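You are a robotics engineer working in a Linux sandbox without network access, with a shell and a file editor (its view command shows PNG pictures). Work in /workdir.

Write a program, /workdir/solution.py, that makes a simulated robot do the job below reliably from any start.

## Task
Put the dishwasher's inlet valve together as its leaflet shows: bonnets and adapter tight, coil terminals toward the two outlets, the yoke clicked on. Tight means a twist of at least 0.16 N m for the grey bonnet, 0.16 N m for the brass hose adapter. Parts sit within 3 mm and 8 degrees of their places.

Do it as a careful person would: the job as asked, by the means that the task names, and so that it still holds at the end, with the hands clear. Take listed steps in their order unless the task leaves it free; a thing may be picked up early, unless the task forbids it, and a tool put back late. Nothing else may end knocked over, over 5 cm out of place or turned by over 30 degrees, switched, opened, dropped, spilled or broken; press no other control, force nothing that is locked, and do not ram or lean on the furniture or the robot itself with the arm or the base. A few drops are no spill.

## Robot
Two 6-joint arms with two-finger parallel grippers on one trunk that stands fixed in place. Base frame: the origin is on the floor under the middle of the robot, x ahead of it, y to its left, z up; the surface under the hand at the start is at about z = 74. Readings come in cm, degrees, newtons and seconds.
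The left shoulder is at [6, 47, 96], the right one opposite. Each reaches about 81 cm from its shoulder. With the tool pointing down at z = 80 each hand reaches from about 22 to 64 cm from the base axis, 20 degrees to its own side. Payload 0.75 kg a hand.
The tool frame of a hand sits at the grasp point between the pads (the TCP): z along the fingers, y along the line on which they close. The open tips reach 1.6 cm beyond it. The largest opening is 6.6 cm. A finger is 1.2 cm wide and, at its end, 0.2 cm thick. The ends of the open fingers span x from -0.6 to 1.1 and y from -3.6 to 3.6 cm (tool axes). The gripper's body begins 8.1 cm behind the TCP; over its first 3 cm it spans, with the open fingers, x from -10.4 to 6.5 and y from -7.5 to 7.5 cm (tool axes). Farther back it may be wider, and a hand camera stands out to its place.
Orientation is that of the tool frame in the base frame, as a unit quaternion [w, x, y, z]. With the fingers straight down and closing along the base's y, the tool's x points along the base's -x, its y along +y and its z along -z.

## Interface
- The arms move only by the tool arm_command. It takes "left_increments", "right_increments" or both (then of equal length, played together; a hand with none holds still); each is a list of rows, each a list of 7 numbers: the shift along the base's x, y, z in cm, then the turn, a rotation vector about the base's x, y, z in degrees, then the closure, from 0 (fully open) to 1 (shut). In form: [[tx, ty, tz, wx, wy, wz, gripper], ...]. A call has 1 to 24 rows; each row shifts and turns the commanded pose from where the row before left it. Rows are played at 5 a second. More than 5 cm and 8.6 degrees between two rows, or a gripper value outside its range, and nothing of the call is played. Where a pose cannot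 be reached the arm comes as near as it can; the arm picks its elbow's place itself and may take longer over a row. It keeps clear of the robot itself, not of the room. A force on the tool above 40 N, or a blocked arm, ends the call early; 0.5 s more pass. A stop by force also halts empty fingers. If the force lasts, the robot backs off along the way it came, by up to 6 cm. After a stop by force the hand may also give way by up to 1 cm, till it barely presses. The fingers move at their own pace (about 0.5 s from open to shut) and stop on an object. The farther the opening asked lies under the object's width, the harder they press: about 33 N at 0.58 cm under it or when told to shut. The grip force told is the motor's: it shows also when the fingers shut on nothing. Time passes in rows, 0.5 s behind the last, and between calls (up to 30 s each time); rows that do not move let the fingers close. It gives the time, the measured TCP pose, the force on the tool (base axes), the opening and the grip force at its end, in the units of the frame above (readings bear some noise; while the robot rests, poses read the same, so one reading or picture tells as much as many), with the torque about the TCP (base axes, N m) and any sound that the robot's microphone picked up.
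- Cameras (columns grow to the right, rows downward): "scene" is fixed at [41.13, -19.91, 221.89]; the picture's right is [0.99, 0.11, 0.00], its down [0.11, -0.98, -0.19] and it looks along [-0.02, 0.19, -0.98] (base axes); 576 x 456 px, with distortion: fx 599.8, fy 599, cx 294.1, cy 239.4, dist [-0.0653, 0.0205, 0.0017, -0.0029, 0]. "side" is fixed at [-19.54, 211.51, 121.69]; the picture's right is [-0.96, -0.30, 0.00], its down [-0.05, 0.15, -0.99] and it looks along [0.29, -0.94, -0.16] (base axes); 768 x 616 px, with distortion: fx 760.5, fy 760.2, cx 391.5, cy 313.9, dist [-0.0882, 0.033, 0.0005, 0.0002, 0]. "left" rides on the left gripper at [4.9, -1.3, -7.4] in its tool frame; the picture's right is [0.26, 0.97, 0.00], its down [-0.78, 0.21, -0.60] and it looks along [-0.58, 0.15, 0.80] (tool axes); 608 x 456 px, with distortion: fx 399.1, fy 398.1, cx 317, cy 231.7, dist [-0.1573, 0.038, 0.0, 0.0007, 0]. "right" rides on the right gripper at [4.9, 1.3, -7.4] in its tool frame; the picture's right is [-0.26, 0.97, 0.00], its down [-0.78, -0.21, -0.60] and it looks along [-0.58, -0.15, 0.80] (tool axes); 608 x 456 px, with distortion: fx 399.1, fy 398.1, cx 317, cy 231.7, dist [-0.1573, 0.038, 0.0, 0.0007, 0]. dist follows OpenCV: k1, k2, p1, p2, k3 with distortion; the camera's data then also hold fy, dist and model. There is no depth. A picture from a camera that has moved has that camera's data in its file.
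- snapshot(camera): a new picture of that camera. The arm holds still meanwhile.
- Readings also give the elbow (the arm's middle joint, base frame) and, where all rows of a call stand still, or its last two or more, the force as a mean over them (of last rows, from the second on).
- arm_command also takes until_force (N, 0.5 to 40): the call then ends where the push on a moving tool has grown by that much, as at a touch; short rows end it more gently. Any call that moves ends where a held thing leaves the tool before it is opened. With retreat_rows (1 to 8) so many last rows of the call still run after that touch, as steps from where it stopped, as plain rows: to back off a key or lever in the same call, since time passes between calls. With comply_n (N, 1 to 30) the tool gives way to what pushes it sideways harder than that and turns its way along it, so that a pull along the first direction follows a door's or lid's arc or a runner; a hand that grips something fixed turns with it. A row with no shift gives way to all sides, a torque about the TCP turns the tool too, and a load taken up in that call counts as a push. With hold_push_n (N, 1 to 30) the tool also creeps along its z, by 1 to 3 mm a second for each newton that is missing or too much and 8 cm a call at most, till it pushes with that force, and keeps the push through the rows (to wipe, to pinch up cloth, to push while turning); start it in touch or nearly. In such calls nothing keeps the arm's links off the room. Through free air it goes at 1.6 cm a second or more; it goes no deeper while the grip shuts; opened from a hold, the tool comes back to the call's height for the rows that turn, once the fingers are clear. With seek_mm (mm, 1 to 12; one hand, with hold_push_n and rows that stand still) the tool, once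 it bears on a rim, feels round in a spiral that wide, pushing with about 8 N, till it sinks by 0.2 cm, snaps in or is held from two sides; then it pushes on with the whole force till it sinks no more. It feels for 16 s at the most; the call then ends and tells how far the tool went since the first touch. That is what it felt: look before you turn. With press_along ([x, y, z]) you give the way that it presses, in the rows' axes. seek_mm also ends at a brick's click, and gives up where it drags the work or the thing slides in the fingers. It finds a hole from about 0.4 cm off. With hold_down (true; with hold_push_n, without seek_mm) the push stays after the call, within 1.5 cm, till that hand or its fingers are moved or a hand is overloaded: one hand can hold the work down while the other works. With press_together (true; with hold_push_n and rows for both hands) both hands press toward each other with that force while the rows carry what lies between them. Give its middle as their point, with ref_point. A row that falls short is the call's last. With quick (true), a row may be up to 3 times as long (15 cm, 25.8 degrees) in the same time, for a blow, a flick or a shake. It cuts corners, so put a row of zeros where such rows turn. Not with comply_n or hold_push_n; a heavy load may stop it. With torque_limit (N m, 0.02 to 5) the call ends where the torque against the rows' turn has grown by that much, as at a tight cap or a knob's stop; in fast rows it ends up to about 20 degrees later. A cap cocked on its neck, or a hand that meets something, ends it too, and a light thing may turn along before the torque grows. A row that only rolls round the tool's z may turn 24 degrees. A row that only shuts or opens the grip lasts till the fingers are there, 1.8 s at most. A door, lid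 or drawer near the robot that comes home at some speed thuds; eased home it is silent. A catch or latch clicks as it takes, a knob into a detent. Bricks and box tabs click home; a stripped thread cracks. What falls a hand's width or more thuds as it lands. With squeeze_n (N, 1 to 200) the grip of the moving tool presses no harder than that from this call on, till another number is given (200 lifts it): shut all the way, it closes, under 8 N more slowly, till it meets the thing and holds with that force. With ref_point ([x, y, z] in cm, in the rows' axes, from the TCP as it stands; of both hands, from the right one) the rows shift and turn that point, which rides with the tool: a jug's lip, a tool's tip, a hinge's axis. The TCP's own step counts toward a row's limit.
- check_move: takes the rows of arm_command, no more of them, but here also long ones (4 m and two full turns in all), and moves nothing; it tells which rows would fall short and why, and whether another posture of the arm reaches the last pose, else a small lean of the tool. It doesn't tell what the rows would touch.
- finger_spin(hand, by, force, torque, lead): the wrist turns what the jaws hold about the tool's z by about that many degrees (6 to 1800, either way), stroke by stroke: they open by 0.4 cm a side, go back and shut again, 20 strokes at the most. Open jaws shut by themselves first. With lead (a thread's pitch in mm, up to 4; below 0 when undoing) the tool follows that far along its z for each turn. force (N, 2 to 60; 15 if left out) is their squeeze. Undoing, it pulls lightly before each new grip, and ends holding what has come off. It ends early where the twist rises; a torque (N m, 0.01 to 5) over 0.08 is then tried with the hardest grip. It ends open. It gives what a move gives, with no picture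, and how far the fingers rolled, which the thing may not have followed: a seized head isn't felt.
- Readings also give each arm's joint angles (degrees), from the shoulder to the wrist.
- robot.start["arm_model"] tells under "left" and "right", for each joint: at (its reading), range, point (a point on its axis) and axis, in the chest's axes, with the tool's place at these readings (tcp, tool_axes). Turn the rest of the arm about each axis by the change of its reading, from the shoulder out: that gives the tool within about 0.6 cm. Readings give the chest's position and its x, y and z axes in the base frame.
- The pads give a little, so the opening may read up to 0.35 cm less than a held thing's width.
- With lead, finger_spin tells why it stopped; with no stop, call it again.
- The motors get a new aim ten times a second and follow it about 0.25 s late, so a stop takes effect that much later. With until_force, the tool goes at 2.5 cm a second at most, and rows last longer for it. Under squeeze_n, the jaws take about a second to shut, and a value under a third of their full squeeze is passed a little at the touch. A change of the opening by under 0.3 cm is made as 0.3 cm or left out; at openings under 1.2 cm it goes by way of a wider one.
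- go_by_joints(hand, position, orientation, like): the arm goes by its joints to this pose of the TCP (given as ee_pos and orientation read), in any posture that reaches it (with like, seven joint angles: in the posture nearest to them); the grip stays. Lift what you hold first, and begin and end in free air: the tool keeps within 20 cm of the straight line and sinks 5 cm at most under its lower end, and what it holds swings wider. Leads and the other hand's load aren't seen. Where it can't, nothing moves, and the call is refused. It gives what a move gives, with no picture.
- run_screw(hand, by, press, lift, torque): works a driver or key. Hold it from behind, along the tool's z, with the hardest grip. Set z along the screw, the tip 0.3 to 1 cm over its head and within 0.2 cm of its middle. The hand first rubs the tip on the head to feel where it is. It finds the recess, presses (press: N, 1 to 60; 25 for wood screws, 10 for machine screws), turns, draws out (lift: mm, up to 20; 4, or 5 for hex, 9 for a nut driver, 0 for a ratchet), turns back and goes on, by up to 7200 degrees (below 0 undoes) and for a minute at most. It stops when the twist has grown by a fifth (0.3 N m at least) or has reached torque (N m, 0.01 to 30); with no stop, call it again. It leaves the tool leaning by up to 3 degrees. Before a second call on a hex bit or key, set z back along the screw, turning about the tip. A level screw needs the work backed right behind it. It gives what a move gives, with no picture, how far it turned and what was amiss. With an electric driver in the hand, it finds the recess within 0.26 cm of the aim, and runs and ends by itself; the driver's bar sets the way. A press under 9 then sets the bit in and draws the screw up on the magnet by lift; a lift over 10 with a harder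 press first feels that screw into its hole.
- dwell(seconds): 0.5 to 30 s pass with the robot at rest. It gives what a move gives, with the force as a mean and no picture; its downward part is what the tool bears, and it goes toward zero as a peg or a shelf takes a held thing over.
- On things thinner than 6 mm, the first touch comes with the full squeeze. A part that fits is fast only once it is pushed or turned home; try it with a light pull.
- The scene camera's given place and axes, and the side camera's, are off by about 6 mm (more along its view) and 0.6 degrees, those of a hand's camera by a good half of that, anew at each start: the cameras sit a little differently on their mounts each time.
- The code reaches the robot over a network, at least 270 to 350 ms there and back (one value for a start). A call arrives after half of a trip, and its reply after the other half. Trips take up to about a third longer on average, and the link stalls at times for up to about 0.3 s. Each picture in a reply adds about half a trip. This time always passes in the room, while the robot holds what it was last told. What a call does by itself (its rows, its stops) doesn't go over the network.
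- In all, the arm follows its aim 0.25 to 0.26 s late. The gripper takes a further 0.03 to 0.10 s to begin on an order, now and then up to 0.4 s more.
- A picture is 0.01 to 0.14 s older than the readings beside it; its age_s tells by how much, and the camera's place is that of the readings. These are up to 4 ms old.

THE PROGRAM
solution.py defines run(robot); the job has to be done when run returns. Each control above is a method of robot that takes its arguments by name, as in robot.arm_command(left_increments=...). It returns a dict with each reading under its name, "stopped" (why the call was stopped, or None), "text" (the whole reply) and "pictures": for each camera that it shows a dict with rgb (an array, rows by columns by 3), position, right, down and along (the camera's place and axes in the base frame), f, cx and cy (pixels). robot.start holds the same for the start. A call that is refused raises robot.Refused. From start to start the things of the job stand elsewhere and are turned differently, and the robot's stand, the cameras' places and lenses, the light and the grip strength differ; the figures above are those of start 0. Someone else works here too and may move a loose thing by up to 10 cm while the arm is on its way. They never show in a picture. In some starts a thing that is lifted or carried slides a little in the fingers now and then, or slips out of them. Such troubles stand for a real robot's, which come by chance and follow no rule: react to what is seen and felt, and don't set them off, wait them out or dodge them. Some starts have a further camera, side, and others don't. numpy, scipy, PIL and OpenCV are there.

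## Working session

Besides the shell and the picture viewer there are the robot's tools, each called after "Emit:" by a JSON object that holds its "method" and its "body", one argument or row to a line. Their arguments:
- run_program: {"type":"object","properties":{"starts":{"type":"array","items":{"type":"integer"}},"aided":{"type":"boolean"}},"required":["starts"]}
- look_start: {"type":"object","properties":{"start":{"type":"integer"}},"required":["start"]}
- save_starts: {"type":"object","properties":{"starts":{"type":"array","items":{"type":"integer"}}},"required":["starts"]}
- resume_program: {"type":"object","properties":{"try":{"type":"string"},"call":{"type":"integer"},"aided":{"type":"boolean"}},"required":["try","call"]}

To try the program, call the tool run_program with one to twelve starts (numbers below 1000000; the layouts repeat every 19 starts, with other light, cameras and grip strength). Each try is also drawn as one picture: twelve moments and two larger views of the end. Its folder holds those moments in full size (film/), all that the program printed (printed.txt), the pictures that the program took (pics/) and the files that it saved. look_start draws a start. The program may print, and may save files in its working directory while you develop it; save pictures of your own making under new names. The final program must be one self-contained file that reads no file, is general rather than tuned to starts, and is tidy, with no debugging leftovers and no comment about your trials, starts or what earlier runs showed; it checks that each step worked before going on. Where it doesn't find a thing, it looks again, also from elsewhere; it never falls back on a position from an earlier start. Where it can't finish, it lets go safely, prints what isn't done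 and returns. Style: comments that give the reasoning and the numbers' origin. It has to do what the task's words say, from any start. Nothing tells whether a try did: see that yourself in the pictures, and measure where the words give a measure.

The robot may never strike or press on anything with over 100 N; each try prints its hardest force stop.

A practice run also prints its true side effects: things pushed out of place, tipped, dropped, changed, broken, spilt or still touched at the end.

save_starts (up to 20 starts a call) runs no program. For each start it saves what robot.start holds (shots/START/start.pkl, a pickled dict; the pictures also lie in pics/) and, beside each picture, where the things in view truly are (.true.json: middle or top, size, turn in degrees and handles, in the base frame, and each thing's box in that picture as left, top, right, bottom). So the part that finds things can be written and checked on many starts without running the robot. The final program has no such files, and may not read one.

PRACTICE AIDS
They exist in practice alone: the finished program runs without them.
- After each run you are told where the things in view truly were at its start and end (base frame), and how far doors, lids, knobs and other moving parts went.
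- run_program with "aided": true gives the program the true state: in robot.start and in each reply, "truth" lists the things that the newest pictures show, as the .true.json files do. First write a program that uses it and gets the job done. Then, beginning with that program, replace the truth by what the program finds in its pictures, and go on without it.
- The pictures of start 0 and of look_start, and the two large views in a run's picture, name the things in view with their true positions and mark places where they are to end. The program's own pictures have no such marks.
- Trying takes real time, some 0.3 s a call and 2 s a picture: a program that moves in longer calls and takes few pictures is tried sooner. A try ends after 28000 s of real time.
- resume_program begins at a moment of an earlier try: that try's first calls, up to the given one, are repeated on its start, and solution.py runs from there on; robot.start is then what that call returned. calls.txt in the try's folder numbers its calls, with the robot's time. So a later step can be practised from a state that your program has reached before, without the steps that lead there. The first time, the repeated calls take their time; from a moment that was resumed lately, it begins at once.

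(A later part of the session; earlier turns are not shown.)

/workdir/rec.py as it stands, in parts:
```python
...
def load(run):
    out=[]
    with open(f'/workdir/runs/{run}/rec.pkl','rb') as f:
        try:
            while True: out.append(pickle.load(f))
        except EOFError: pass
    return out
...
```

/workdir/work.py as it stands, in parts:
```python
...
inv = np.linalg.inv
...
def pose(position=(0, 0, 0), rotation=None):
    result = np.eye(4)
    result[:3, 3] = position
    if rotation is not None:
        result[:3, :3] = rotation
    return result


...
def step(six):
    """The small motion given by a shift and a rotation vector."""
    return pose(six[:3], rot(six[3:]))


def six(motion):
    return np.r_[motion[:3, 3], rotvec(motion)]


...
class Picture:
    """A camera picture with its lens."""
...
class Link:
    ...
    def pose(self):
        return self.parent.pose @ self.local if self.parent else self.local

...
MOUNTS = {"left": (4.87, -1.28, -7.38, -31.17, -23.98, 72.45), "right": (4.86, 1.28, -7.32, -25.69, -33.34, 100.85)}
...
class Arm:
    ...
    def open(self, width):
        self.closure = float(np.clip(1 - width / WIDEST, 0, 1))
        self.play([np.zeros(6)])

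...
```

```bash
cd /workdir; cat src/g_bench.py src/k_run.py
```

```text
# ----------------------------------------------------------------------------
# What stands on the bench, and keeping track of it
# ----------------------------------------------------------------------------
TABLE = 74.0
PLATFORM = (18.5, 84.5)  # x of its front and z of its top, each with the arm's own margin of 1.3 cm
DOWN = turn(180 * Y)
LEAFLET_NEAREST = 54.0   # x; it stands behind the parts, at the edge of the reach
ANY_LEAFLET = (leaflet_shape(200), shift(LEAFLET_NEAREST, 0, TABLE))


class Thing(Link):
    def __init__(self, belief, kind):
        super().__init__(belief, None, shift(40, 5, TABLE), np.zeros(6))
        self.kind, self.shape = kind, kind.shape
        self.lost, self.seen = True, False
        self.known = False  # whether it has ever been found
        self.haunts = []  # poses from which it had to be moved, as it couldn't be fitted from there

    def put(self, place, doubt):
        """Declares the thing to be resting on the table, within about `doubt` cm of a place."""
        self.reset(None, place, self.rest_sigma(doubt, place))
        self.lost, self.known = False, True

    def lodge(self, body, place):
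        """Declares the thing to be in or on the valve, at a place in the body's frame."""
        self.parent, self.lost, self.seen, self.known = body, False, False, True
        self.reset(body, place, self.slack())

    def rest_sigma(self, doubt, place):
        spins = not self.kind.round or abs(place[2, 2]) < 0.9
        level = (0.01, 0.1, 0.1) if self.kind is BODY else (0.025, 0.4, 0.4)
        return np.array([doubt, doubt, *level, min(doubt * 40 / self.kind.size, 8) if spins else 0.1])

    def slack(self):
        """How it is apt to stray unnoticed, in its parent's axes: in the hand, in the valve or on the table."""
        if isinstance(self.parent, Tool):
            return np.array([0.06, 0.01, 0.1, 0.5, 2.5, 0.5])
        if self.parent:
            return np.array([0.04, 0.04, 0.1, 1, 1, 0.1 if self.kind.round else 2])
        return self.rest_sigma(0.1, self.local)

    @property
    def pivot(self):
        return PAD if isinstance(self.parent, Tool) else apply(self.local, self.kind.middle)

    @property
    def middle(self):
        return apply(self.pose, self.kind.middle)


class Shot:
    """A picture with the readings that go with it, so that it can be used again once the arm is known better."""

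    def __init__(self, arm):
        self.arm, self.picture = arm, arm.snapshot()
        self.joints, self.width = arm.joints, arm.width

    def chain(self):
        """The camera's chain as it stood then; with this, a shot can serve the filter as a reference."""
        tool = self.arm.tool
        now, tool.joints = tool.joints, self.joints
        result = self.arm.camera.chain()
        tool.joints = now
        return result

    @property
    def camera(self):
        return self.arm.tool.frames(self.joints)[-1] @ self.arm.camera.local

    def pixels(self, points):
        return self.picture.project(apply(inv(self.camera), points))

    def on_level(self, pixel, z):
        camera = self.camera
        ray = camera[:3, :3] @ self.picture.rays(pixel)
        return camera[:3, 3] + ray * (z - camera[2, 3]) / ray[2]

    def in_front(self, solids):
        """The fingers and other solids (shape, place), in the camera's frame."""
        back = inv(self.camera)
        return [(finger_shape(round(self.width, 1)), inv(self.arm.camera.local))] + [
            (shape, back @ place) for shape, place in solids]

    def faces(self, points):
        """Which points are near enough, and seen steeply enough, for things there to be made out."""
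        camera = self.camera
        rays = points - camera[:3, 3]
        distance = np.linalg.norm(rays, axis=-1)
        return (distance < 45) & (-rays[..., 2] > 0.6 * distance) & (rays @ camera[:3, 2] > 0.6 * distance)

    def sees(self, points, solids=(), margin=3):
        """Which points are in the picture and not hidden."""
        local = apply(inv(self.camera), points)
        seen = (local[..., 2] > 1) & self.picture.inside(self.picture.project(local), margin)
        for shape, place in self.in_front(solids):
            seen[seen] = ~shape.hides(inv(place)[:3, 3], apply(inv(place), local[seen]))
        return seen


class Bench:
    def __init__(self, robot):
        self.belief = Belief()
        self.arms = {name: Arm(robot, name, self.belief) for name in SHOULDERS}
        # In the order of searching: what is plain to see comes first and is then masked.
        self.things = [Thing(self.belief, kind) for kind in (
            BODY, ORANGE_COIL, BLUE_COIL, ADAPTER, STRAINER, RESTRICTOR, DIAPHRAGM, DIAPHRAGM, BLOCK, YOKE,
            BONNET, BONNET, PLUNGER, PLUNGER)]
        self.body = self.things[0]
        self.leaflets = []  # (shape, place)

    @property
    def present(self):
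        return [thing for thing in self.things if not thing.lost and not (thing.parent is self.body and self.body.lost)]

    @property
    def clock(self):
        return max(arm.reply["t"] for arm in self.arms.values())

    @property
    def carrier(self):
        return next((arm for arm in self.arms.values() if arm.held), None)

    def nearest_arm(self, point):
        return min(self.arms.values(), key=lambda arm: norm(arm.shoulder - point))

    def by_valve(self, thing):
        return norm((thing.middle - self.body.middle)[:2]) < 10

    def solids(self, thing=None):
        """Shapes and places of all that may hide a thing."""
        return [(other.shape, other.pose) for other in self.present if other is not thing]

    def measure(self, shot, thing, slack):
        """Matches a thing near its expected place, allowing it to have strayed by `slack` (sigmas in its parent)."""
        place = self.belief.relation(thing, shot)[0]
        cov = 2 * self.belief.spread(thing, shot) + thing.in_own_axes(slack) + reading_noise(place)
        return match(shot.picture, thing.shape, place, cov, shot.in_front(self.solids(thing)))

    def colour_fits(self, shot, part, place):
        """Whether a part in the valve shows its colour; a grey one has to hide the red of the diaphragm instead."""
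        grey = part.kind.colour is GREY
        painted = shot.picture.painted(DIAPHRAGM.colour if grey else part.kind.colour)
        share = shot.picture.share(painted, part.kind, place, shot.in_front(self.solids(part)))
        return share < 0.25 if grey else share > 0.3  # steel mirrors a little red, and glare bleaches up to half

    def check(self, shot, thing):
        """Corrects a thing's place by a picture. True if it is there, False if it isn't, None if it can't be told."""
        slack = strayed = thing.slack()
        expected = self.belief.relation(thing, shot)[0]
        seen = self.measure(shot, thing, slack)
        if seen.in_view < 0.2:
            return None
        # What is in the hand can't be mistaken for anything else, so it is sought farther afield.
        for factor in (5, 14) if thing is shot.arm.held else (5,):
            if seen.support < 0.62:
                wider = self.measure(shot, thing, factor * slack)
                # Among many places one may fit by chance, so a long jump takes stronger evidence.
                short = factor == 5 and norm((wider.place - expected)[:3, 3]) < 0.85
                if wider.support > seen.support + (0.12 if short else 0.25):
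                    seen, strayed = wider, 0.6 * factor * slack
        # In the valve, the rims around a seat lend support even to a part that isn't there.
        if not (seen.support > 0.42 and self.colour_fits(shot, thing, seen.place) if thing.parent is self.body
                else seen.support > thing.kind.least_support):
            return None if seen.in_view < 0.45 else False
        if self.belief.surprise(thing, shot, seen.place, seen.information) > 3.5:
            thing.loosen(2 * strayed)
        self.belief.update(thing, shot, seen.place, seen.information)
        thing.seen = True
        return True

    def expect(self, shot, *focus):
        """Corrects the places of some things by a picture; each has to be about where it should."""
        for thing in focus:
            if not thing.lost and self.check(shot, thing) is False:
                thing.lost = True
                raise Trouble(f"the {thing.kind.name} isn't where it should be")

    def look(self, arm, *focus):
        self.expect(Shot(arm), *focus)

    def frontier(self, points):
        """How far each point is from the robot's own platform and from the leaflets, or from where they may stand."""
        platform = np.linalg.norm((points[:, ::2] - PLATFORM).clip(min=0), axis=1)
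        return np.min([platform, *(shape.distance(apply(inv(place), points))
                                   for shape, place in self.leaflets or [ANY_LEAFLET])], 0)

    def gap(self, points, ignore=()):
        """The least distance of some points from the leaflet and the things."""
        least = self.frontier(points).min()
        for thing in self.present:
            if thing not in ignore:
                local = apply(inv(thing.pose), points)
                local = local[np.linalg.norm(local, axis=1) < thing.kind.size + 3]
                if len(local):
                    least = min(least, thing.shape.distance(local).min())
        return least

    def clearance(self, tool, width, held=None):
        """The least distance of a hand, and of what it holds, from the table, the leaflet and the things."""
        points = hand_points(round(float(width), 1))
        if held is not None:
            points = np.r_[points, apply(held.local, held.kind.points[::3])]
        points = apply(tool, points)
        return min(points[:, 2].min() - TABLE, self.gap(points, [held]))

    def route(self, arm, goal):
        """Corners of a path, in joint angles, over whatever stands between a hand and a pose; None if there is none."""
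        start, last = arm.pose, arm.tool.joints_for(goal)
        if joint_room(last) < 0:
            return None
        ends = [(tool[:3, 3], self.clearance(tool, arm.width, arm.held)) for tool in (start, goal)]
        for rise, inward in ((0, 0), (1.5, 0), (3, 0), (5, 0), (5, 2), (8, 0), (8, 3), (12, 4), (17, 6), (12, 12)):
            # Drawing the hand in keeps it within reach and off the leaflet.
            over = [pose(rise * Z - inward * toward(heading(tool[:3, 3] - arm.shoulder))) @ tool
                    for tool in (start, goal)]
            corners = [arm.joints, *np.clip(arm.tool.joints_for(np.array(over)), JOINT_LOW, JOINT_HIGH), last]
            tools = (arm.tool.frames(joints)[-1] for joints in arm.paced(corners, 1.5))
            # 2 cm covers the sag of the arm; near its ends a path needn't be clearer than they are.
            if all(self.clearance(tool, arm.width, arm.held)
                   >= min(2.0, *(gap - 0.2 + 0.3 * norm(tool[:2, 3] - end[:2]) for end, gap in ends))
                   for tool in tools):
                return corners
        return None

    def travel(self, arm, goal):
        corners = self.route(arm, goal)
        if corners is None:
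            raise NoWay(f"the {arm.name} arm has no clear way")
        arm.follow(arm.paced(corners, 2.2 if arm.held else 3.2))
        # What the arm's model misses changes with its posture.
        arm.tool.base.loosen((0.01, 0.01, 0.01, 0.02, 0.02, 0.02))

    def face(self, arm, point, distance=18.0, earlier=()):
        """Takes a hand's camera to where it looks down on a point, if it can from another side than `earlier`.

        Returns the direction in which the camera then stands from the point.
        """
        spot = apply(arm.camera.local, distance * unit((0, -0.2, 1)))  # in the picture, just above the fingers
        outward = pose(point) @ turn(heading(point - arm.shoulder) * Z)
        tools = np.array([outward @ turn(-tilt * Y) @ DOWN @ turn(roll * Z) @ pose(-spot)
                          for tilt in (-15, 0, 15, 30, 45) for roll in range(0, 360, 30)])
        joints = arm.tool.joints_for(tools)
        sides = ((tools @ arm.camera.local)[:, :3, 3] - point) / distance
        # A slanting view shows a thing's height as well as its place.
        costs = 0.1 * np.abs(joints - arm.joints).sum(1) + 200 * np.abs(sides[:, 2] - sides[:, 2].clip(0.8, 0.9))
        costs += sum(100 * (0.7 - np.linalg.norm(sides - side, axis=1)).clip(min=0) for side in earlier)
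        width = arm.width if arm.held else WIDEST
        for index, in cheapest(np.where(joint_room(joints) > 3, costs, np.inf)):
            if self.clearance(tools[index], width, arm.held) > 2 and self.route(arm, tools[index]):
                self.travel(arm, tools[index])
                if arm.closure and not arm.held:
                    arm.open(width)
                return sides[index]
        raise NoWay(f"the {arm.name} hand has nowhere to look from")

    def park(self, busy=None):
        """Sends the arms, but for a busy one, to their own sides."""
        for arm in self.arms.values():
            if arm is not busy and norm((arm.pose - parking(arm))[:3, 3]) > 6:
                self.travel(arm, parking(arm))


def parking(arm):
    return pose(arm.shoulder * (0, 1.07, 0) + (32, 0, 102)) @ DOWN


# ----------------------------------------------------------------------------
# The job: one action at a time, each chosen by how things stand
# ----------------------------------------------------------------------------
# The job is given up after so many setbacks in one step, or after so many seconds (it takes about 3000).
PATIENCE, TIME_LIMIT = 12, 7500


class Job:
    def __init__(self, bench):
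        self.bench, self.body = bench, bench.body
        self.finder, self.planner = Finder(bench), Planner(bench)
        self.hands = Hands(bench, self.planner)
        self.steps = leaflet_steps()
        self.fewest_undone = len(self.steps)
        self.missing = set()  # lost things that were searched for in vain
        self.attempts = 0     # to insert the held part from its present grasp

    @property
    def undone(self):
        return [seat for seat in self.steps if not seat.done]

    def advance(self, seat):
        bench = self.bench
        loose = [thing for thing in bench.things if not any(other.part is thing for other in self.steps)]
        spares = [thing for thing in loose if thing.kind is seat.kind]
        strays = [thing for thing in loose if thing.parent is self.body and not thing.lost]
        lost = [thing for thing in bench.things if thing.lost and thing not in self.missing]
        if self.body.lost:
            self.relocate(self.body, seat)
        elif bench.carrier:
            self.deliver(bench.carrier, seat)
        elif lost:
            self.relocate(lost[0], seat)
        elif strays:
            self.fetch(strays, self.planner.next_grasp(strays, seat))
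        elif not self.planner.body_is_handy:
            self.move_body()
        elif seat.part:
            self.finish(seat)
        elif all(part.lost for part in spares):
            self.missing -= set(spares)
            self.planner.setbacks += PATIENCE / 4  # three searches of the whole table are enough
            raise Trouble(f"the {seat.kind.name} is nowhere to be seen")
        else:
            spares = [part for part in spares if not part.lost]
            self.fetch(spares, self.planner.next_grasp(spares, seat))

    def fetch(self, parts, choice):
        """Takes up what the planner has chosen for the sake of some parts."""
        cost, *hold = choice
        if cost == np.inf:
            parts[0].lost = True  # it may lie otherwise than it seemed
            raise NoWay(f"no hand can take the {parts[0].kind.name}")
        self.attempts = 0
        self.hands.take(*hold)
        hold[0].lift(2.0)

    def deliver(self, arm, seat):
        """Puts the held part into its seat, or else down."""
        part, spin = arm.held, None
        part.lost = self.bench.check(Shot(arm), part) is False
        if part.kind is seat.kind and not (seat.part or part.lost) and self.attempts < 2 and self.planner.body_is_handy:
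            spin = self.planner.fit_option(arm, seat, part, inv(part.local), arm.width + 0.1)[1]
        if spin is None:
            self.planner.setbacks += 0.3
            return self.hands.set_down(arm)
        self.attempts += 1
        self.hands.insert(arm, seat, spin)
        plumb = angle_between(arm.pose[:3, 2], -Z) < 4 and norm((arm.pose - part.pose)[:2, 3]) < 0.45
        if plumb and arm is self.planner.worker and (seat.kind.screws or seat.kind is YOKE):
            arm.held = None
            seat.take_in(part, self.body)
            return self.finish(seat)
        self.hands.let_go(arm)
        seat.take_in(part, self.body)
        self.bench.look(arm, self.body, part)

    def finish(self, seat):
        """Makes a part fast in its seat, or makes sure that it sits there well; if it doesn't, it is fitted anew."""
        part = seat.part
        if seat.kind.screws:
            self.hands.screw(seat)
        elif seat.kind is YOKE:
            self.hands.click(seat)
        elif not (part.seen and seat.holds(part.local)):
            if not self.inspect(part):
                part.lost = True
                raise Trouble(f"the {seat.kind.name} isn't in its seat")
            if not seat.holds(part.local):
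                seat.part = None
                raise Trouble(f"the {seat.kind.name} doesn't sit well")
        seat.done = True
        if len(self.undone) < self.fewest_undone:
            self.fewest_undone, self.planner.setbacks = len(self.undone), 0

    def inspect(self, part):
        """Looks at a part in the valve from two new sides. False if it is missed and never seen."""
        found = []
        for _ in range(2):
            shot = self.finder.shoot(part.middle, 18)
            self.bench.check(shot, self.body)
            found.append(self.bench.check(shot, part))
        return True in found or False not in found

    def relocate(self, thing, next_seat):
        """Looks for a lost thing, first in its seat if it has been fitted."""
        own = next((seat for seat in self.steps if seat.part is thing), None)
        seat, by_valve = own or next_seat, self.bench.by_valve(thing)
        if own and self.inspect(thing):
            thing.lost = False
            return
        if self.finder.search(thing, seat):
            if own:
                seat.part, seat.done = None, False
            if thing.parent is self.body and thing.kind is seat.kind and not seat.part and seat.holds(thing.local):
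                seat.take_in(thing, self.body)
        elif own:
            thing.lost, thing.seen = False, True  # it is nowhere else, so it was the light that hid it
            return
        elif thing is self.body:
            raise Trouble("the valve body is nowhere to be seen")
        else:
            self.missing.add(thing)
        if by_valve:
            self.doubt_loose_seats()

    def doubt_loose_seats(self):
        """A part that falls on the valve may knock others out of their seats, so these have to be seen again."""
        for number, seat in enumerate(self.steps):
            capped = any(cap.part and cap.kind.screws and cap.at == seat.at for cap in self.steps[number:])
            if seat.done and not capped:
                seat.done = seat.part.seen = False

    def move_body(self):
        """Slides the body to where a hand can screw on it, or first takes a part out of its way."""
        handle = next((seat.part for seat in self.steps if seat.kind is ADAPTER and seat.part), self.body)
        arm, grasp, width, path, in_the_way = self.planner.body_move(handle)
        if in_the_way:
            self.planner.reserved = path
            self.fetch(in_the_way, self.planner.relay(in_the_way, self.planner.setbacks >= 1))
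        else:
            self.hands.slide_body(arm, handle, grasp, width, path[-1])
            self.planner.setbacks += 0.3

    def recover(self):
        """Gets the hands clear of whatever they were at; a held part stays in the fingers."""
        for arm in self.bench.arms.values():
            if not arm.held and arm.closure == 1:
                arm.open(arm.width + GAP)
            if self.bench.clearance(arm.pose, arm.width, arm.held) < 2.5:
                arm.lift(4.0)

    def leave(self):
        """Empties the hands, if need be on the spot, and takes them away."""
        for put_down in (self.hands.set_down, self.hands.set_down, self.hands.put_down_here):
            if arm := self.bench.carrier:
                attempt(arm.robot, lambda: put_down(arm))
        self.bench.park()


def attempt(robot, action):
    """Runs an action. True if it went as planned; otherwise what went wrong is printed."""
    try:
        action()
    except (Trouble, robot.Refused) as trouble:
        print(f"Setback: {trouble}.")
        return False
    return True


def surveyed_bench(robot):
    """The bench with its things found, or None. A survey that doesn't hold together is begun afresh."""
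    for _ in range(3):
        bench = Bench(robot)
        if attempt(robot, Finder(bench).survey):
            return bench
        attempt(robot, bench.park)
    return None


def run(robot):
    bench = surveyed_bench(robot)
    if bench is None:
        print("Not done: nothing is assembled, as the valve body and its leaflet weren't made out.")
        return
    job = Job(bench)
    while job.undone and job.planner.setbacks < PATIENCE and bench.clock < TIME_LIMIT:
        if not attempt(robot, lambda: job.advance(job.undone[0])):
            job.planner.setbacks += 1
            attempt(robot, job.recover)
    attempt(robot, job.leave)
    if job.undone:
        print("Not done:", ", ".join(seat.kind.name for seat in job.undone))
    else:
        print("The valve is put together.")
```

```bash
cd /workdir; cat src/h_find.py
```

```text
# ----------------------------------------------------------------------------
# Finding things
# ----------------------------------------------------------------------------
CELL = 0.25
PLAN = np.moveaxis(np.mgrid[17:80:CELL, -38:48:CELL, TABLE:TABLE + 1], 0, -1)[:, :, 0]  # what the hands can reach


def covered(picture, solids):
    """Which pixels some solids cover; they are given as (shape, place in the camera's frame)."""
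    mask = np.zeros(picture.rgb.shape[:2], np.uint8)
    for shape, place in solids:
        for hull in shape.hulls:
            local = apply(place, hull)
            local = local[local[:, 2] > 0.7 * np.linalg.norm(local[:, :2], axis=1)]
            if len(local):
                cv2.fillConvexPoly(mask, cv2.convexHull(picture.project(local).astype(np.int32)), 1)
    return mask


def grown(mask, pixels):
    return cv2.dilate(mask, np.ones((2 * pixels + 1,) * 2)) > 0


def leaflet_place(shots):
    """The middle of the leaflet's foot line, which is a long step from the grey table to white card; or None."""
    steps, counts = np.zeros((2, *PLAN.shape[:2]), np.float32)
    for shot in shots:
        seen = shot.sees(PLAN)
        level = np.log(shot.picture.sample(cv2.blur(shot.picture.rgb, (3, 3)).min(2), shot.pixels(PLAN)) + 5.0)
        both = seen[4:] & seen[:-4]
        steps[2:-2] += both * np.clip((level[4:] - level[:-4]) / 0.3, -1, 1)
        counts[2:-2] += both
    # The edge of the robot's own dark platform makes such a step too, but the leaflet stands behind the parts.
    steps *= (PLAN[..., 0] > LEAFLET_NEAREST) / np.maximum(counts, 1)
    best, place = 0.5, None
    for yaw in np.arange(-30, 30.1, 1.0):
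        along = np.arange(-LEAFLET_WIDTH / 2, LEAFLET_WIDTH / 2, CELL)[:, None] * toward(yaw + 90)[:2] / CELL
        line = np.zeros((len(along) + 1,) * 2, np.float32)
        line[tuple(np.round(along + len(along) // 2).astype(int).T)] = 1 / len(along)
        scores = cv2.filter2D(steps, -1, line, borderType=cv2.BORDER_CONSTANT)
        if scores.max() > best:
            # The white face begins about 6 mm behind the card's lower edge.
            best, place = scores.max(), pose(PLAN.reshape(-1, 3)[scores.argmax()], rot(yaw * Z)) @ shift(-0.6)
    return place


class Search:
    """The search for one lost thing in one picture."""

    def __init__(self, bench, shot, thing):
        self.shot, self.picture, self.kind = shot, shot.picture, thing.kind
        self.others = shot.in_front(bench.solids() + bench.leaflets)
        self.riders = [(other.shape, other.local) for other in bench.things if other.parent is thing]
        self.free = ~grown(covered(self.picture, self.others), 5)
        self.painted = self.picture.painted(self.kind.colour) & self.free
        self.grey = self.picture.painted(GREY)
        self.last_seen = thing.middle if thing.known else np.full(3, np.inf)
        self.edges = self.picture.any_edge * self.free
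        self.askew = np.sqrt(bench.belief.spread(shot, None).diagonal()[3:].max())  # how far the camera may be off

    def in_front(self, place):
        return self.others + [(shape, place @ local) for shape, local in self.riders]

    def spots(self):
        """Where there are edges in the thing's colour with plain table around them, as (how clearly, point)."""
        points = PLAN + 1.5 * Z
        pixels = self.shot.pixels(points)
        seen = self.shot.faces(points) & self.picture.inside(pixels)
        own, others = (self.picture.sample(self.edges * mask, pixels) * seen / np.float32(255)
                       for mask in (self.painted, ~self.painted))
        scale = min(self.kind.radius, 0.8 * self.kind.size) / CELL
        blobs = cv2.GaussianBlur(own, (0, 0), 0.55 * scale) - cv2.GaussianBlur(own + others / 2, (0, 0), 1.5 * scale)
        peaks = seen & (blobs > 0.06) & (blobs == cv2.dilate(blobs, np.ones((2 * int(scale) + 1,) * 2)))
        return list(zip(blobs[peaks], points[peaks]))

    def guesses(self, spot):
        """Places near a spot where the outline fits well: the best of each rest, and the best in other turns."""
        shot, kind, back = self.shot, self.kind, inv(self.shot.camera)
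        per_cm, pixel = self.picture.focal[0] / norm(apply(back, spot)), shot.pixels(spot)
        stride = int(kind.radius * per_cm / 35) + 1
        reach = int((1.0 + 0.3 * kind.radius) * per_cm / stride)
        found = {}
        for number, (rest, _) in enumerate(kind.rests):
            height = apply(rest, kind.middle)[2]
            for yaw in np.arange(0, 360 / len(kind.spins) if abs(rest[2, 2]) > 0.99 else 360, 7.5):
                stance = shift(z=-height) @ turn(yaw * Z) @ rest
                place = back @ pose(shot.on_level(pixel, TABLE + height)) @ stance
                _, _, pixels, normals, weights = self.picture.outline(kind.shape, place, self.in_front(place))
                if len(pixels) < 12:
                    continue
                scores = self.picture.best_shifts(pixels, normals, weights, reach, stride)
                moved = (np.array(np.unravel_index(scores.argmax(), scores.shape))[::-1] - reach) * stride
                if scores.max() > found.get((number, yaw // 90), (0,))[0]:
                    found[number, yaw // 90] = (scores.max(), number,
                                                pose(shot.on_level(pixel + moved, TABLE + height)) @ stance)
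        ranked = sorted(found.values(), key=lambda guess: -guess[0])
        return [place for rank, (score, number, place) in enumerate(ranked) if score > ranked[0][0] - 0.15
                and sum(other[1] == number for other in ranked[:rank]) < 1 + 2 * (number == 0 or rank < 3)]

    def fit(self, place):
        axes = adjoint(inv(place) @ pose(apply(place, self.kind.middle)))
        sigma = np.array([0.15, 0.15, 0, 0, 0, 4]) + self.askew * np.array([0.05, 0.05, 0.3, 1, 1, 0])
        place = inv(self.shot.camera) @ place
        return match(self.picture, self.kind.shape, place, axes @ np.diag(sigma ** 2) @ axes.T, self.in_front(place))

    def rate(self, place):
        """How well a place is borne out (0 to 1), and by how many points of the outline.

        The outline has to lie on edges, hold the thing's colour and have plain grey mat around it.
        """
        seen = self.fit(place)
        mask = covered(self.picture, [(self.kind.shape, seen.place)])
        around = self.free & grown(mask, 12) & ~grown(mask, 4)
        colour = np.sum(self.painted & (mask > 0)) / (mask.sum() + 1)
        clutter, foreign = (each[around].sum() / (around.sum() + 1) for each in (self.edges / 255, ~self.grey))
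        doubt = max(clutter - 0.3, 0) + 0.5 * np.clip(foreign - 0.2, 0, 0.5)
        if foreign > 0.7 and norm((place[:3, 3] - self.last_seen)[:2]) < 15:
            doubt = -0.1  # it may have fallen off the mat, onto grained wood that weakens its edges
        return seen.support * min(colour / 0.5, 1) - doubt, seen.points


def likeliest(guesses, searches):
    """The guess that some pictures bear out best: (mean rating, place)."""
    best = (-np.inf, 0, None)
    for place in guesses:
        ratings, points = np.transpose([search.rate(place) for search in searches])
        # Each point on an edge speaks for a guess and each one off against it; a slight edge to the upright one.
        evidence = np.sum((ratings - 0.4) * points) + (place[2, 2] > 0.9) * 0.04 * points.sum()
        if evidence > best[0]:
            best = (evidence, np.average(ratings, weights=points + 1), place)
    return best[1:]


# Directions spread evenly over a ball, along a spiral that advances by the golden angle.
BALL = np.array([np.sqrt(1 - z * z) * toward(137.508 * k) + z * Z for k, z in enumerate(np.linspace(-1, 1, 200))])


@functools.lru_cache(maxsize=None)
def sketches(kind):
    """For each direction of BALL, 48 points of the outline seen from there: (place from the middle, tangent)."""
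    rows = []
    for eye in kind.middle + 20 * BALL:
        points, tangents, weights = kind.shape.edges(eye)
        sums = np.cumsum(weights * ~kind.shape.hides(eye, points))
        chosen = np.searchsorted(sums, np.linspace(0.01, 0.99, 48) * sums[-1])
        rows.append(np.c_[points - kind.middle, tangents][chosen])
    return np.array(rows)


class ValveSearch:
    """The search in one picture for a part that has fallen on the valve, where it may lie anyhow."""

    def __init__(self, bench, shot, thing):
        self.shot, self.picture, self.kind = shot, shot.picture, thing.kind
        self.others = shot.in_front(bench.solids(thing))
        self.free = ~grown(covered(self.picture, self.others[:1]), 5)
        self.painted = self.picture.painted(self.kind.colour) & self.free
        known = np.zeros_like(self.picture.edge_maps())
        for shape, place in self.others[1:]:
            _, _, pixels, normals, _ = self.picture.outline(shape, place, self.others)
            u, v = pixels.astype(int).T
            known[(direction_bins(normals) + [[-1], [0], [1]]) % 8, v, u] = 1
        strange = [(edges > 180) & self.free & ~grown(mask, 5) for edges, mask in zip(self.picture.edge_maps(), known)]
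        self.gaps = [cv2.distanceTransform(np.uint8(~edges), cv2.DIST_L2, 3) for edges in strange]

    def colour_around(self, points):
        pixels = self.picture.indices(apply(inv(self.shot.camera), points))
        return cv2.blur(np.float32(self.painted), (25, 25))[pixels]

    @functools.lru_cache(maxsize=3)
    def nearness(self, blur):
        """For each direction, how much nearer each pixel is to an edge that no known thing explains than others are."""
        maps = [np.exp(-gaps / np.float32(blur)) for gaps in self.gaps]
        return np.array([each - 0.7 * cv2.blur(each, (45, 45)) for each in maps])

    def merits(self, turns, middles, blur):
        """A quick rating of many poses, by strange edges within about `blur` pixels of the outline and by colour."""
        back = inv(self.shot.camera)
        turns, middles = back[:3, :3] @ turns, apply(back, middles)[:, None]
        sketch = sketches(self.kind)[np.argmin((middles @ turns)[:, 0] @ BALL.T, 1)]
        points, tangents = (sketch[..., k:k + 3] @ turns.swapaxes(1, 2) for k in (0, 3))
        bins = direction_bins(np.cross(middles + points, tangents))
        return (self.nearness(blur)[(bins, *self.picture.indices(middles + points))].mean(1)
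                + 0.3 * self.painted[self.picture.indices(middles + 0.7 * points[:, ::3])].mean(1))

    def fit(self, place, cov):
        return match(self.picture, self.kind.shape, inv(self.shot.camera) @ place, cov, self.others)

    def rate(self, place):
        """How well a place is borne out (0 to 1), and by how many points of the outline."""
        seen = self.fit(place, np.diag(np.square([0.02, 0.02, 0.02, 0.5, 0.5, 0.5])))
        colour = self.picture.share(self.painted, self.kind, seen.place, self.others)
        return seen.support * min(colour / 0.4, 1), seen.points


def lodged_guesses(bench, kind, searches):
    """Poses on the valve that some pictures suggest. Many random ones climb uphill, and ever fewer are kept."""
    random = np.random.default_rng(0)
    middles = apply(bench.body.pose, random.uniform((-9, -7, 0.5), (9, 10, 11), (30000, 3)))
    gaps = np.min([shape.distance(apply(inv(place), middles)) for shape, place in bench.solids()], 0)
    colour = np.mean([search.colour_around(middles) for search in searches], 0)
    odds = (gaps > 0) * (gaps < kind.radius) * (colour ** 3 + 1e-4)
    middles = random.choice(middles, 60000, p=odds / odds.sum()) + random.normal(0, 0.25, (60000, 3))
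    turns = Rotation.from_quat(random.normal(size=(60000, 4))).as_matrix()[:, None]
    middles = middles[:, None]
    for count, blur in ((2000, 8), (1000, 8), (500, 5), (250, 5), (120, 3), (60, 3), (60, 2), (60, 2)):
        merits = np.concatenate([sum(search.merits(*batch, blur) for search in searches) for batch in zip(
            np.array_split(turns.reshape(-1, 3, 3), 30), np.array_split(middles.reshape(-1, 3), 30))])
        merits = merits.reshape(len(turns), -1)
        kept = np.argsort(-merits.max(1))[:count]
        turns, middles = (each[kept, merits[kept].argmax(1), None] for each in (turns, middles))
        steps = random.normal(0, blur, (count, 20, 6)) * (np.arange(20) > 0)[:, None]
        tilts = Rotation.from_rotvec(steps[..., 3:].reshape(-1, 3) * 1.3, degrees=True).as_matrix()
        turns, middles = tilts.reshape(-1, 20, 3, 3) @ turns, middles + 0.035 * steps[..., :3]
    guesses = []
    for turned, middle in zip(turns[:, 0], middles[:, 0]):
        place = pose(middle, turned) @ pose(-kind.middle)
        if all(np.abs(apply(inv(other) @ place @ spin, kind.points[::9]) - kind.points[::9]).max() > 0.8
               for other in guesses for spin in kind.spins):
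            guesses.append(place)
    return guesses[:10]


def on_plate(kind, place, rest):
    """The pose nearest to a given one in which a part would have one of its rests on the body's plate."""
    up = max((rest[2, :3] @ spin[:3, :3] for spin in kind.spins), key=lambda up: up @ place[2, :3])
    middle = (*apply(place, kind.middle)[:2], TABLE + PLATE_TOP + apply(rest, kind.middle)[2])
    return pose(middle, swing(place[:3, :3] @ up, Z) @ place[:3, :3]) @ pose(-kind.middle)


def settled(place, searches, sigma=(0.15, 0.15, 0.15, 5, 5, 5)):
    """A rough place, fitted to one picture after the other; `sigma` is its doubt in the base's axes."""
    axes = adjoint(inv(place) @ pose(apply(place, searches[0].kind.middle)))
    for scale in (1, 0.4):
        cov = axes @ np.diag(np.square(np.multiply(scale, sigma))) @ axes.T
        for search in searches:
            seen = search.fit(place, cov)
            place, cov = search.shot.camera @ seen.place, inv(inv(cov) + seen.information / 10)
    return place


class Finder:
    def __init__(self, bench):
        self.bench = bench
        self.sides = []  # (point, direction) of the views so far

    def shoot(self, point, distance, arm=None):
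        """A picture of a point, from another side than the last ones."""
        arm = arm or self.bench.carrier or self.bench.nearest_arm(point)
        self.bench.park(busy=arm)
        earlier = [side for other, side in self.sides[-12:] if norm(other - point) < 6]
        self.sides.append((point, self.bench.face(arm, point, distance, earlier)))
        return Shot(arm)

    def sweep(self, start, distance):
        """Yields pictures till all that the hands can reach has been in view, working outward from a point."""
        cells = PLAN[20:-30:12, 28:-16:12].reshape(-1, 3) + Z
        while len(cells):
            first = np.linalg.norm(cells - start, axis=1).argmin()
            target = cells[np.linalg.norm(cells - cells[first], axis=1) < 0.4 * distance].mean(0)
            cells = np.delete(cells, first, 0)
            try:
                shot = self.shoot(target, distance)
            except NoWay:
                continue
            near = np.linalg.norm(cells - shot.camera[:3, 3], axis=1) < 1.35 * distance
            cells = cells[~(near & shot.sees(cells, margin=25) & shot.sees(cells + 2 * Z) & shot.sees(cells - Z))]
            yield shot

    def candidates(self, thing, shots, witnesses=()):
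        """Yields (guesses, the searches that bear the best of them out, that one) for the spots in some pictures."""
        searches = [Search(self.bench, shot, thing) for shot in [*shots, *witnesses]]
        spots = [(clarity, spot, search) for search in searches[:len(shots)] for clarity, spot in search.spots()]
        for _, spot, search in sorted(spots, key=lambda row: -row[0])[:8 + 2 * len(shots)]:
            guesses = search.guesses(spot)
            rating, place = likeliest(guesses, [search])
            if rating > 0.42:
                # Pictures agree on a place only once the arms are calibrated.
                points = apply(place, thing.kind.points[::4])
                panel = [search] + [other for other in searches if other is not search and search.askew < 1
                                    and other.shot.faces(points).all()
                                    and other.shot.sees(points, self.bench.solids()).mean() > 0.9][:3]
                rating, place = likeliest(guesses, panel)
                if rating > 0.42:
                    yield guesses, panel, place

    def confirm(self, thing, guesses, panel, place):
        """Looks closely at a candidate, from up to three sides. Returns its place if it is borne out, else None."""
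        for look in range(3):
            middle = apply(place, thing.kind.middle)
            panel.append(Search(self.bench, self.shoot(middle, 15 + thing.kind.radius), thing))
            guesses += panel[-1].guesses(middle)
            rating, place = likeliest(guesses, panel)
            closely = panel[-1].rate(place)[0]
            if rating < 0.36 or closely < 0.25:
                return None
            # From one side, a stray edge or two may pass for a fallen part.
            if rating > 0.47 and closely > 0.38 and place[2, 2] > 0.9:
                return place
        return place if rating > 0.42 else None

    def find(self, thing, shots, witnesses=()):
        """Finds a lost thing in some pictures and makes sure of it. True if that worked."""
        for guesses, panel, place in self.candidates(thing, shots, witnesses):
            with contextlib.suppress(NoWay):
                if (place := self.confirm(thing, guesses, panel, place)) is not None:
                    thing.put(place, 1.0)
                    for search in panel[::-1]:
                        seen = search.fit(place)
                        if seen.support > thing.kind.least_support:
                            self.bench.belief.update(thing, search.shot, seen.place, seen.information)
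                    return True
        return False

    def search_table(self, thing, distance):
        """Looks for a lost thing where it was, then farther and farther around. True if it is found."""
        shots = []
        for shot in self.sweep(thing.middle, distance):
            if self.find(thing, [shot], shots[-3:]):
                return True
            shots = [*shots[-3:], shot]
        return False

    def search_valve(self, part, seat):
        """Looks from three sides for a lost part in, on or beside the valve. True if it is found."""
        bench, body, kind = self.bench, self.bench.body, part.kind
        if part is body or not kind.grips:
            return False
        shots = [self.shoot(apply(body.pose, (0, 1.5, 4)), 23) for _ in range(3)]
        for shot in shots:
            bench.expect(shot, body)
        searches = [ValveSearch(bench, shot, part) for shot in shots]
        rough = lodged_guesses(bench, kind, searches)
        guesses = [settled(on_plate(kind, place, rest), searches, (0.3, 0.3, 0.03, 1, 1, 8))
                   for place in rough[:4] for rest, _ in kind.rests]
        if kind is seat.kind:
            rough += [body.pose @ shift(*seat.at, height) for height in (seat.free, seat.home)]
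        guesses += [settled(place, searches) for place in rough]
        # It has to rest on something, and within nothing.
        rating, place = likeliest([place for place in guesses if -0.25 < bench.gap(apply(place, kind.points)) < 0.4
                                   and apply(place, kind.points)[:, 2].min() > TABLE - 0.2], searches)
        if rating < 0.5:  # the valve's own edges lend up to about 0.4 to a part that isn't there
            return self.find(part, shots)
        part.lodge(body, inv(body.pose) @ place)
        return True

    def search(self, thing, seat):
        """Looks for a lost thing: first where it is likeliest, then everywhere, then all over from closer by."""
        return (self.bench.by_valve(thing) and self.search_valve(thing, seat) or self.search_table(thing, 27)
                or self.search_valve(thing, seat) or self.search_table(thing, 20))

    def calibrate(self, body):
        """Views the body from all sides with each hand, which gives the arms' errors. Returns the pictures."""
        bench, belief, prior, sightings, shots = self.bench, self.bench.belief, self.bench.belief.cov.copy(), [], []
        for arm, distance in itertools.product(bench.arms.values(), (27, 25, 23, 21, 20, 19, 18)):
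            shot = self.shoot(body.middle, distance, arm)
            if not any(other.arm is arm for other in shots):
                # The fingers tell how the camera sits on the hand.
                seen = match(shot.picture, finger_shape(shot.width), inv(arm.camera.local),
                             belief.spread(arm.tool, arm.camera))
                sightings.append((arm.tool, arm.camera, seen.place, seen.information))
                belief.update(*sightings[-1])
            shots.append(shot)
            seen = bench.measure(shot, body, np.zeros(6))
            if seen.support > 0.55:
                sightings.append((body, shot, seen.place, seen.information))
                belief.update(*sightings[-1])
        # The first updates were linearised far from the truth, so all are made again from where they ended.
        for _ in range(3):
            belief.cov = prior.copy()
            for sighting in sightings:
                belief.update(*sighting)
        if len(sightings) < len(shots) or max(belief.surprise(*sighting) for sighting in sightings) > 6:
            raise Trouble("the views of the valve body don't agree")
        return shots

    def survey(self):
        """Finds the body, calibrates the arms on it, and finds the leaflet and the parts."""
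        bench, body = self.bench, self.bench.body
        for arm in bench.arms.values():
            arm.go_by_joints(arm.tool.joints_for(parking(arm)))
        shots = list(self.sweep(np.array([30, 40, TABLE]), 30))
        place = next((search.shot.camera @ search.fit(place).place
                      for _, (search,), place in self.candidates(body, shots) if search.rate(place)[0] > 0.55), None)
        if place is None:
            raise Trouble("the valve body is nowhere to be seen")
        body.put(shift(*place[:2, 3], TABLE) @ turn(heading(place[:3, 0]) * Z), 5.0)
        shots += self.calibrate(body)
        place = leaflet_place(shots)
        if place is None:
            raise Trouble("the leaflet is nowhere to be seen")
        # The next bench's leaflet stands to the right of this one, a little farther back.
        bench.leaflets = [(leaflet_shape(LEAFLET_WIDTH), place),
                          (leaflet_shape(60), pose(place[:3, 3] + (2, -30 - LEAFLET_WIDTH / 2, 0)))]
        for thing in bench.things:
            if thing.lost:
                self.find(thing, shots)
```

```bash
cd /workdir; ls shots | head -50; ls runs/052*; cat > mnt.py <<'E'
from lab import *
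import glob
for f in sorted(glob.glob('shots/*/start.pkl'),key=lambda s:int(s.split('/')[1])):
    s=pickle.load(open(f,'rb')); out=[]
    for n in ('left','right'):
        w,x,y,z=s[n+'_orientation']; T=pose(s[n+'_ee_pos'],Rotation.from_quat([x,y,z,w]).as_matrix())
        P=Picture(s['pictures'][n]); out.append(six(inv(step(MOUNTS[n]))@inv(T)@P.given))
    print(f.split('/')[1],*out, list(s['pictures']))
E
python3 mnt.py; grep -n "given" src/*.py
```

```text
0
1
10
11
12
13
14
15
16
17
18
2
3
4
5
6
7
8
9
runs/052_start44:
calls.txt
film
film.png
jump_1058_plunger.png
jump_1096_plunger.png
jump_483_plunger.png
jump_488_plunger.png
jump_505_plunger.png
jump_523_plunger.png
jump_689_plunger.png
jump_698_plunger.png
jump_702_plunger.png
log.txt
miss_1102_plunger.png
miss_518_plunger.png
miss_521_plunger.png
miss_526_plunger.png
miss_528_plunger.png
miss_530_plunger.png
miss_533_plunger.png
miss_684_plunger.png
miss_686_plunger.png
miss_691_plunger.png
miss_693_plunger.png
miss_696_plunger.png
miss_700_plunger.png
miss_704_plunger.png
miss_708_plunger.png
miss_885_diaphragm.png
miss_887_diaphragm.png
miss_890_diaphragm.png
miss_892_diaphragm.png
pics
printed.txt
rec.pkl
solution.py

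runs/052_start45:
calls.txt
film
film.png
jump_631_bonnet.png
log.txt
pics
printed.txt
rec.pkl
solution.py

runs/052_start60:
calls.txt
film
film.png
log.txt
miss_218_adapter.png
pics
printed.txt
rec.pkl
solution.py

runs/052_start63:
calls.txt
film
film.png
jump_161_restrictor.png
jump_351_valve_body.png
jump_367_valve_body.png
jump_379_valve_body.png
jump_385_valve_body.png
jump_391_valve_body.png
jump_711_bonnet.png
jump_711_valve_body.png
jump_716_bonnet.png
jump_737_valve_body.png
jump_879_blue_coil.png
log.txt
miss_397_valve_body.png
pics
printed.txt
rec.pkl
solution.py

runs/052_start64:
calls.txt
film
film.png
jump_600_bonnet.png
log.txt
miss_744_blue_coil.png
pics
printed.txt
rec.pkl
solution.py

runs/052_start65:
calls.txt
film
film.png
jump_1142_bonnet.png
jump_1392_valve_body.png
jump_1550_valve_body.png
jump_571_diaphragm.png
jump_783_plunger.png
jump_803_plunger.png
jump_805_valve_body.png
log.txt
miss_761_plunger.png
miss_765_plunger.png
miss_767_plunger.png
pics
printed.txt
rec.pkl
solution.py

runs/052_start66:
calls.txt
film
film.png
log.txt
pics
printed.txt
rec.pkl
solution.py

runs/052_start67:
calls.txt
film
film.png
jump_376_plunger.png
jump_393_plunger.png
jump_396_plunger.png
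jump_617_plunger.png
log.txt
miss_422_plunger.png
miss_443_plunger.png
miss_462_plunger.png
miss_483_plunger.png
miss_502_plunger.png
miss_524_plunger.png
miss_545_plunger.png
miss_564_plunger.png
miss_585_plunger.png
miss_602_plunger.png
miss_623_plunger.png
pics
printed.txt
rec.pkl
solution.py

runs/052_start68:
calls.txt
film
film.png
jump_639_diaphragm.png
log.txt
pics
printed.txt
rec.pkl
solution.py

runs/052_start69:
calls.txt
film
film.png
jump_1090_blue_coil.png
jump_694_plunger.png
jump_715_plunger.png
log.txt
miss_137_restrictor.png
miss_417_plunger.png
miss_560_plunger.png
miss_690_plunger.png
pics
printed.txt
rec.pkl
solution.py

runs/052_start70:
calls.txt
film
film.png
jump_463_plunger.png
log.txt
miss_847_orange_coil.png
pics
printed.txt
rec.pkl
solution.py

runs/052_start71:
calls.txt
film
film.png
jump_643_valve_body.png
jump_912_valve_body.png
log.txt
pics
printed.txt
rec.pkl
solution.py
0 [ 0.03 -0.    0.02 -0.12  0.01 -0.05] [-0.03  0.01  0.01 -0.05 -0.05  0.02] ['scene', 'right', 'left', 'side']
1 [ 0.06 -0.02  0.   -0.01 -0.02  0.1 ] [ 0.   -0.03  0.03  0.06 -0.01  0.04] ['scene', 'right', 'left', 'side']
2 [-0.01 -0.05 -0.04 -0.02  0.08 -0.07] [-0.   -0.01  0.    0.02  0.04  0.03] ['scene', 'right', 'left', 'side']
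3 [-0.06  0.05  0.03  0.05 -0.08 -0.  ] [ 0.02 -0.02 -0.01 -0.05 -0.12 -0.14] ['scene', 'right', 'left', 'side']
4 [ 0.02 -0.05 -0.04  0.03 -0.11  0.04] [-0.01 -0.01  0.04 -0.03 -0.06  0.05] ['scene', 'right', 'left', 'side']
5 [ 0.05  0.02  0.02  0.    0.12 -0.02] [ 0.    0.   -0.03  0.12  0.05  0.04] ['scene', 'right', 'left', 'side']
6 [-0.02 -0.02 -0.03 -0.06 -0.1  -0.05] [-0.01  0.01 -0.02 -0.09 -0.02 -0.07] ['scene', 'right', 'left', 'side']
7 [-0.08  0.01  0.01 -0.   -0.02 -0.02] [ 0.01  0.02 -0.01 -0.06  0.03 -0.  ] ['scene', 'right', 'left', 'side']
8 [ 0.06  0.02 -0.02  0.03  0.07  0.02] [ 0.01  0.01 -0.    0.12  0.16 -0.  ] ['scene', 'right', 'left', 'side']
9 [-0.02  0.02  0.02 -0.11 -0.   -0.09] [ 0.03  0.02  0.01 -0.06 -0.01 -0.07] ['scene', 'right', 'left', 'side']
10 [-0.03  0.06  0.05 -0.   -0.02  0.04] [ 0.   -0.03  0.02  0.05 -0.07  0.02] ['scene', 'right', 'left', 'side']
11 [ 0.06  0.01  0.   -0.19  0.02 -0.03] [ 0.02  0.   -0.01 -0.2   0.04  0.11] ['scene', 'right', 'left', 'side']
12 [ 0.04 -0.01 -0.03 -0.1   0.05  0.01] [-0.   -0.03  0.05 -0.12  0.08  0.01] ['scene', 'right', 'left', 'side']
13 [ 0.05  0.01  0.05 -0.01 -0.02 -0.02] [ 0.   -0.01  0.03  0.05 -0.02 -0.03] ['scene', 'right', 'left', 'side']
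14 [-0.1  -0.12 -0.01 -0.03 -0.02  0.  ] [ 0.03  0.03 -0.   -0.02 -0.02  0.07] ['scene', 'right', 'left', 'side']
15 [-0.09  0.04  0.01 -0.02  0.01 -0.03] [ 0.02 -0.    0.02 -0.02  0.04 -0.07] ['scene', 'right', 'left', 'side']
16 [-0.04 -0.03 -0.08  0.05  0.08 -0.  ] [-0.02 -0.   -0.01  0.11  0.03 -0.08] ['scene', 'right', 'left', 'side']
17 [-0.01  0.06  0.04  0.02 -0.1   0.02] [ 0.01  0.01 -0.02  0.02 -0.06  0.01] ['scene', 'right', 'left', 'side']
18 [0.03 0.02 0.   0.06 0.01 0.14] [-0.    0.   -0.02  0.07 -0.02  0.1 ] ['scene', 'right', 'left', 'side']
src/a_geom.py:56:    """The small motion given by a shift and a rotation vector."""
src/b_vision.py:61:        """A solid between two level rectangles, each given as (x0, x1, y0, y1, z)."""
src/b_vision.py:100:        """Points, tangents and weights of all edges, for an eye given in the shape's frame."""
src/b_vision.py:173:        self.given = pose(data["position"], Rotation.from_matrix(
src/b_vision.py:189:        """Pixels of points given in the camera's frame."""
src/b_vision.py:207:        """Rows and columns of points given in the camera's frame."""
src/b_vision.py:219:        """How strong an edge with the given normal is at each pixel (one row of pixels to a normal)."""
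src/b_vision.py:274:        """Which pixels have a colour, given as ranges of hue, saturation and brightness (that of the table is 1)."""
src/c_belief.py:88:        """The covariance of errors that are given along the parent's axes, about a pivot."""
src/d_kin.py:62:        """The joint readings at which the tool truly has the given pose (or stack of poses)."""
src/f_arm.py:69:    """Moves one arm. All poses given to it are true ones; the filter's model turns them into readings."""
src/f_arm.py:103:        self.tool.joints = joint_angles(self.shoulder, picture.given @ inv(step(MOUNTS[self.name])))
src/h_find.py:11:    """Which pixels some solids cover; they are given as (shape, place in the camera's frame)."""
src/h_find.py:227:    """The pose nearest to a given one in which a part would have one of its rests on the body's plate."""
src/k_run.py:6:# The job is given up after so many setbacks in one step, or after so many seconds (it takes about 3000).
```

Emit:
{"method": "save_starts", "body": {
  "starts": [60,63,64,65,66,67,68,69,70,71]
}}

```text
shots/60: start.pkl, pics/000_scene.true.json, pics/000_right.true.json, pics/000_left.true.json, pics/000_side.true.json
shots/63: start.pkl, pics/000_scene.true.json, pics/000_right.true.json, pics/000_left.true.json, pics/000_side.true.json
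shots/64: start.pkl, pics/000_scene.true.json, pics/000_right.true.json, pics/000_left.true.json, pics/000_side.true.json
shots/65: start.pkl, pics/000_scene.true.json, pics/000_right.true.json, pics/000_left.true.json, pics/000_side.true.json
shots/66: start.pkl, pics/000_scene.true.json, pics/000_right.true.json, pics/000_left.true.json, pics/000_side.true.json
shots/67: start.pkl, pics/000_scene.true.json, pics/000_right.true.json, pics/000_left.true.json, pics/000_side.true.json
shots/68: start.pkl, pics/000_scene.true.json, pics/000_right.true.json, pics/000_left.true.json, pics/000_side.true.json
shots/69: start.pkl, pics/000_scene.true.json, pics/000_right.true.json, pics/000_left.true.json, pics/000_side.true.json
shots/70: start.pkl, pics/000_scene.true.json, pics/000_right.true.json, pics/000_left.true.json, pics/000_side.true.json
shots/71: start.pkl, pics/000_scene.true.json, pics/000_right.true.json, pics/000_left.true.json, pics/000_side.true.json
```

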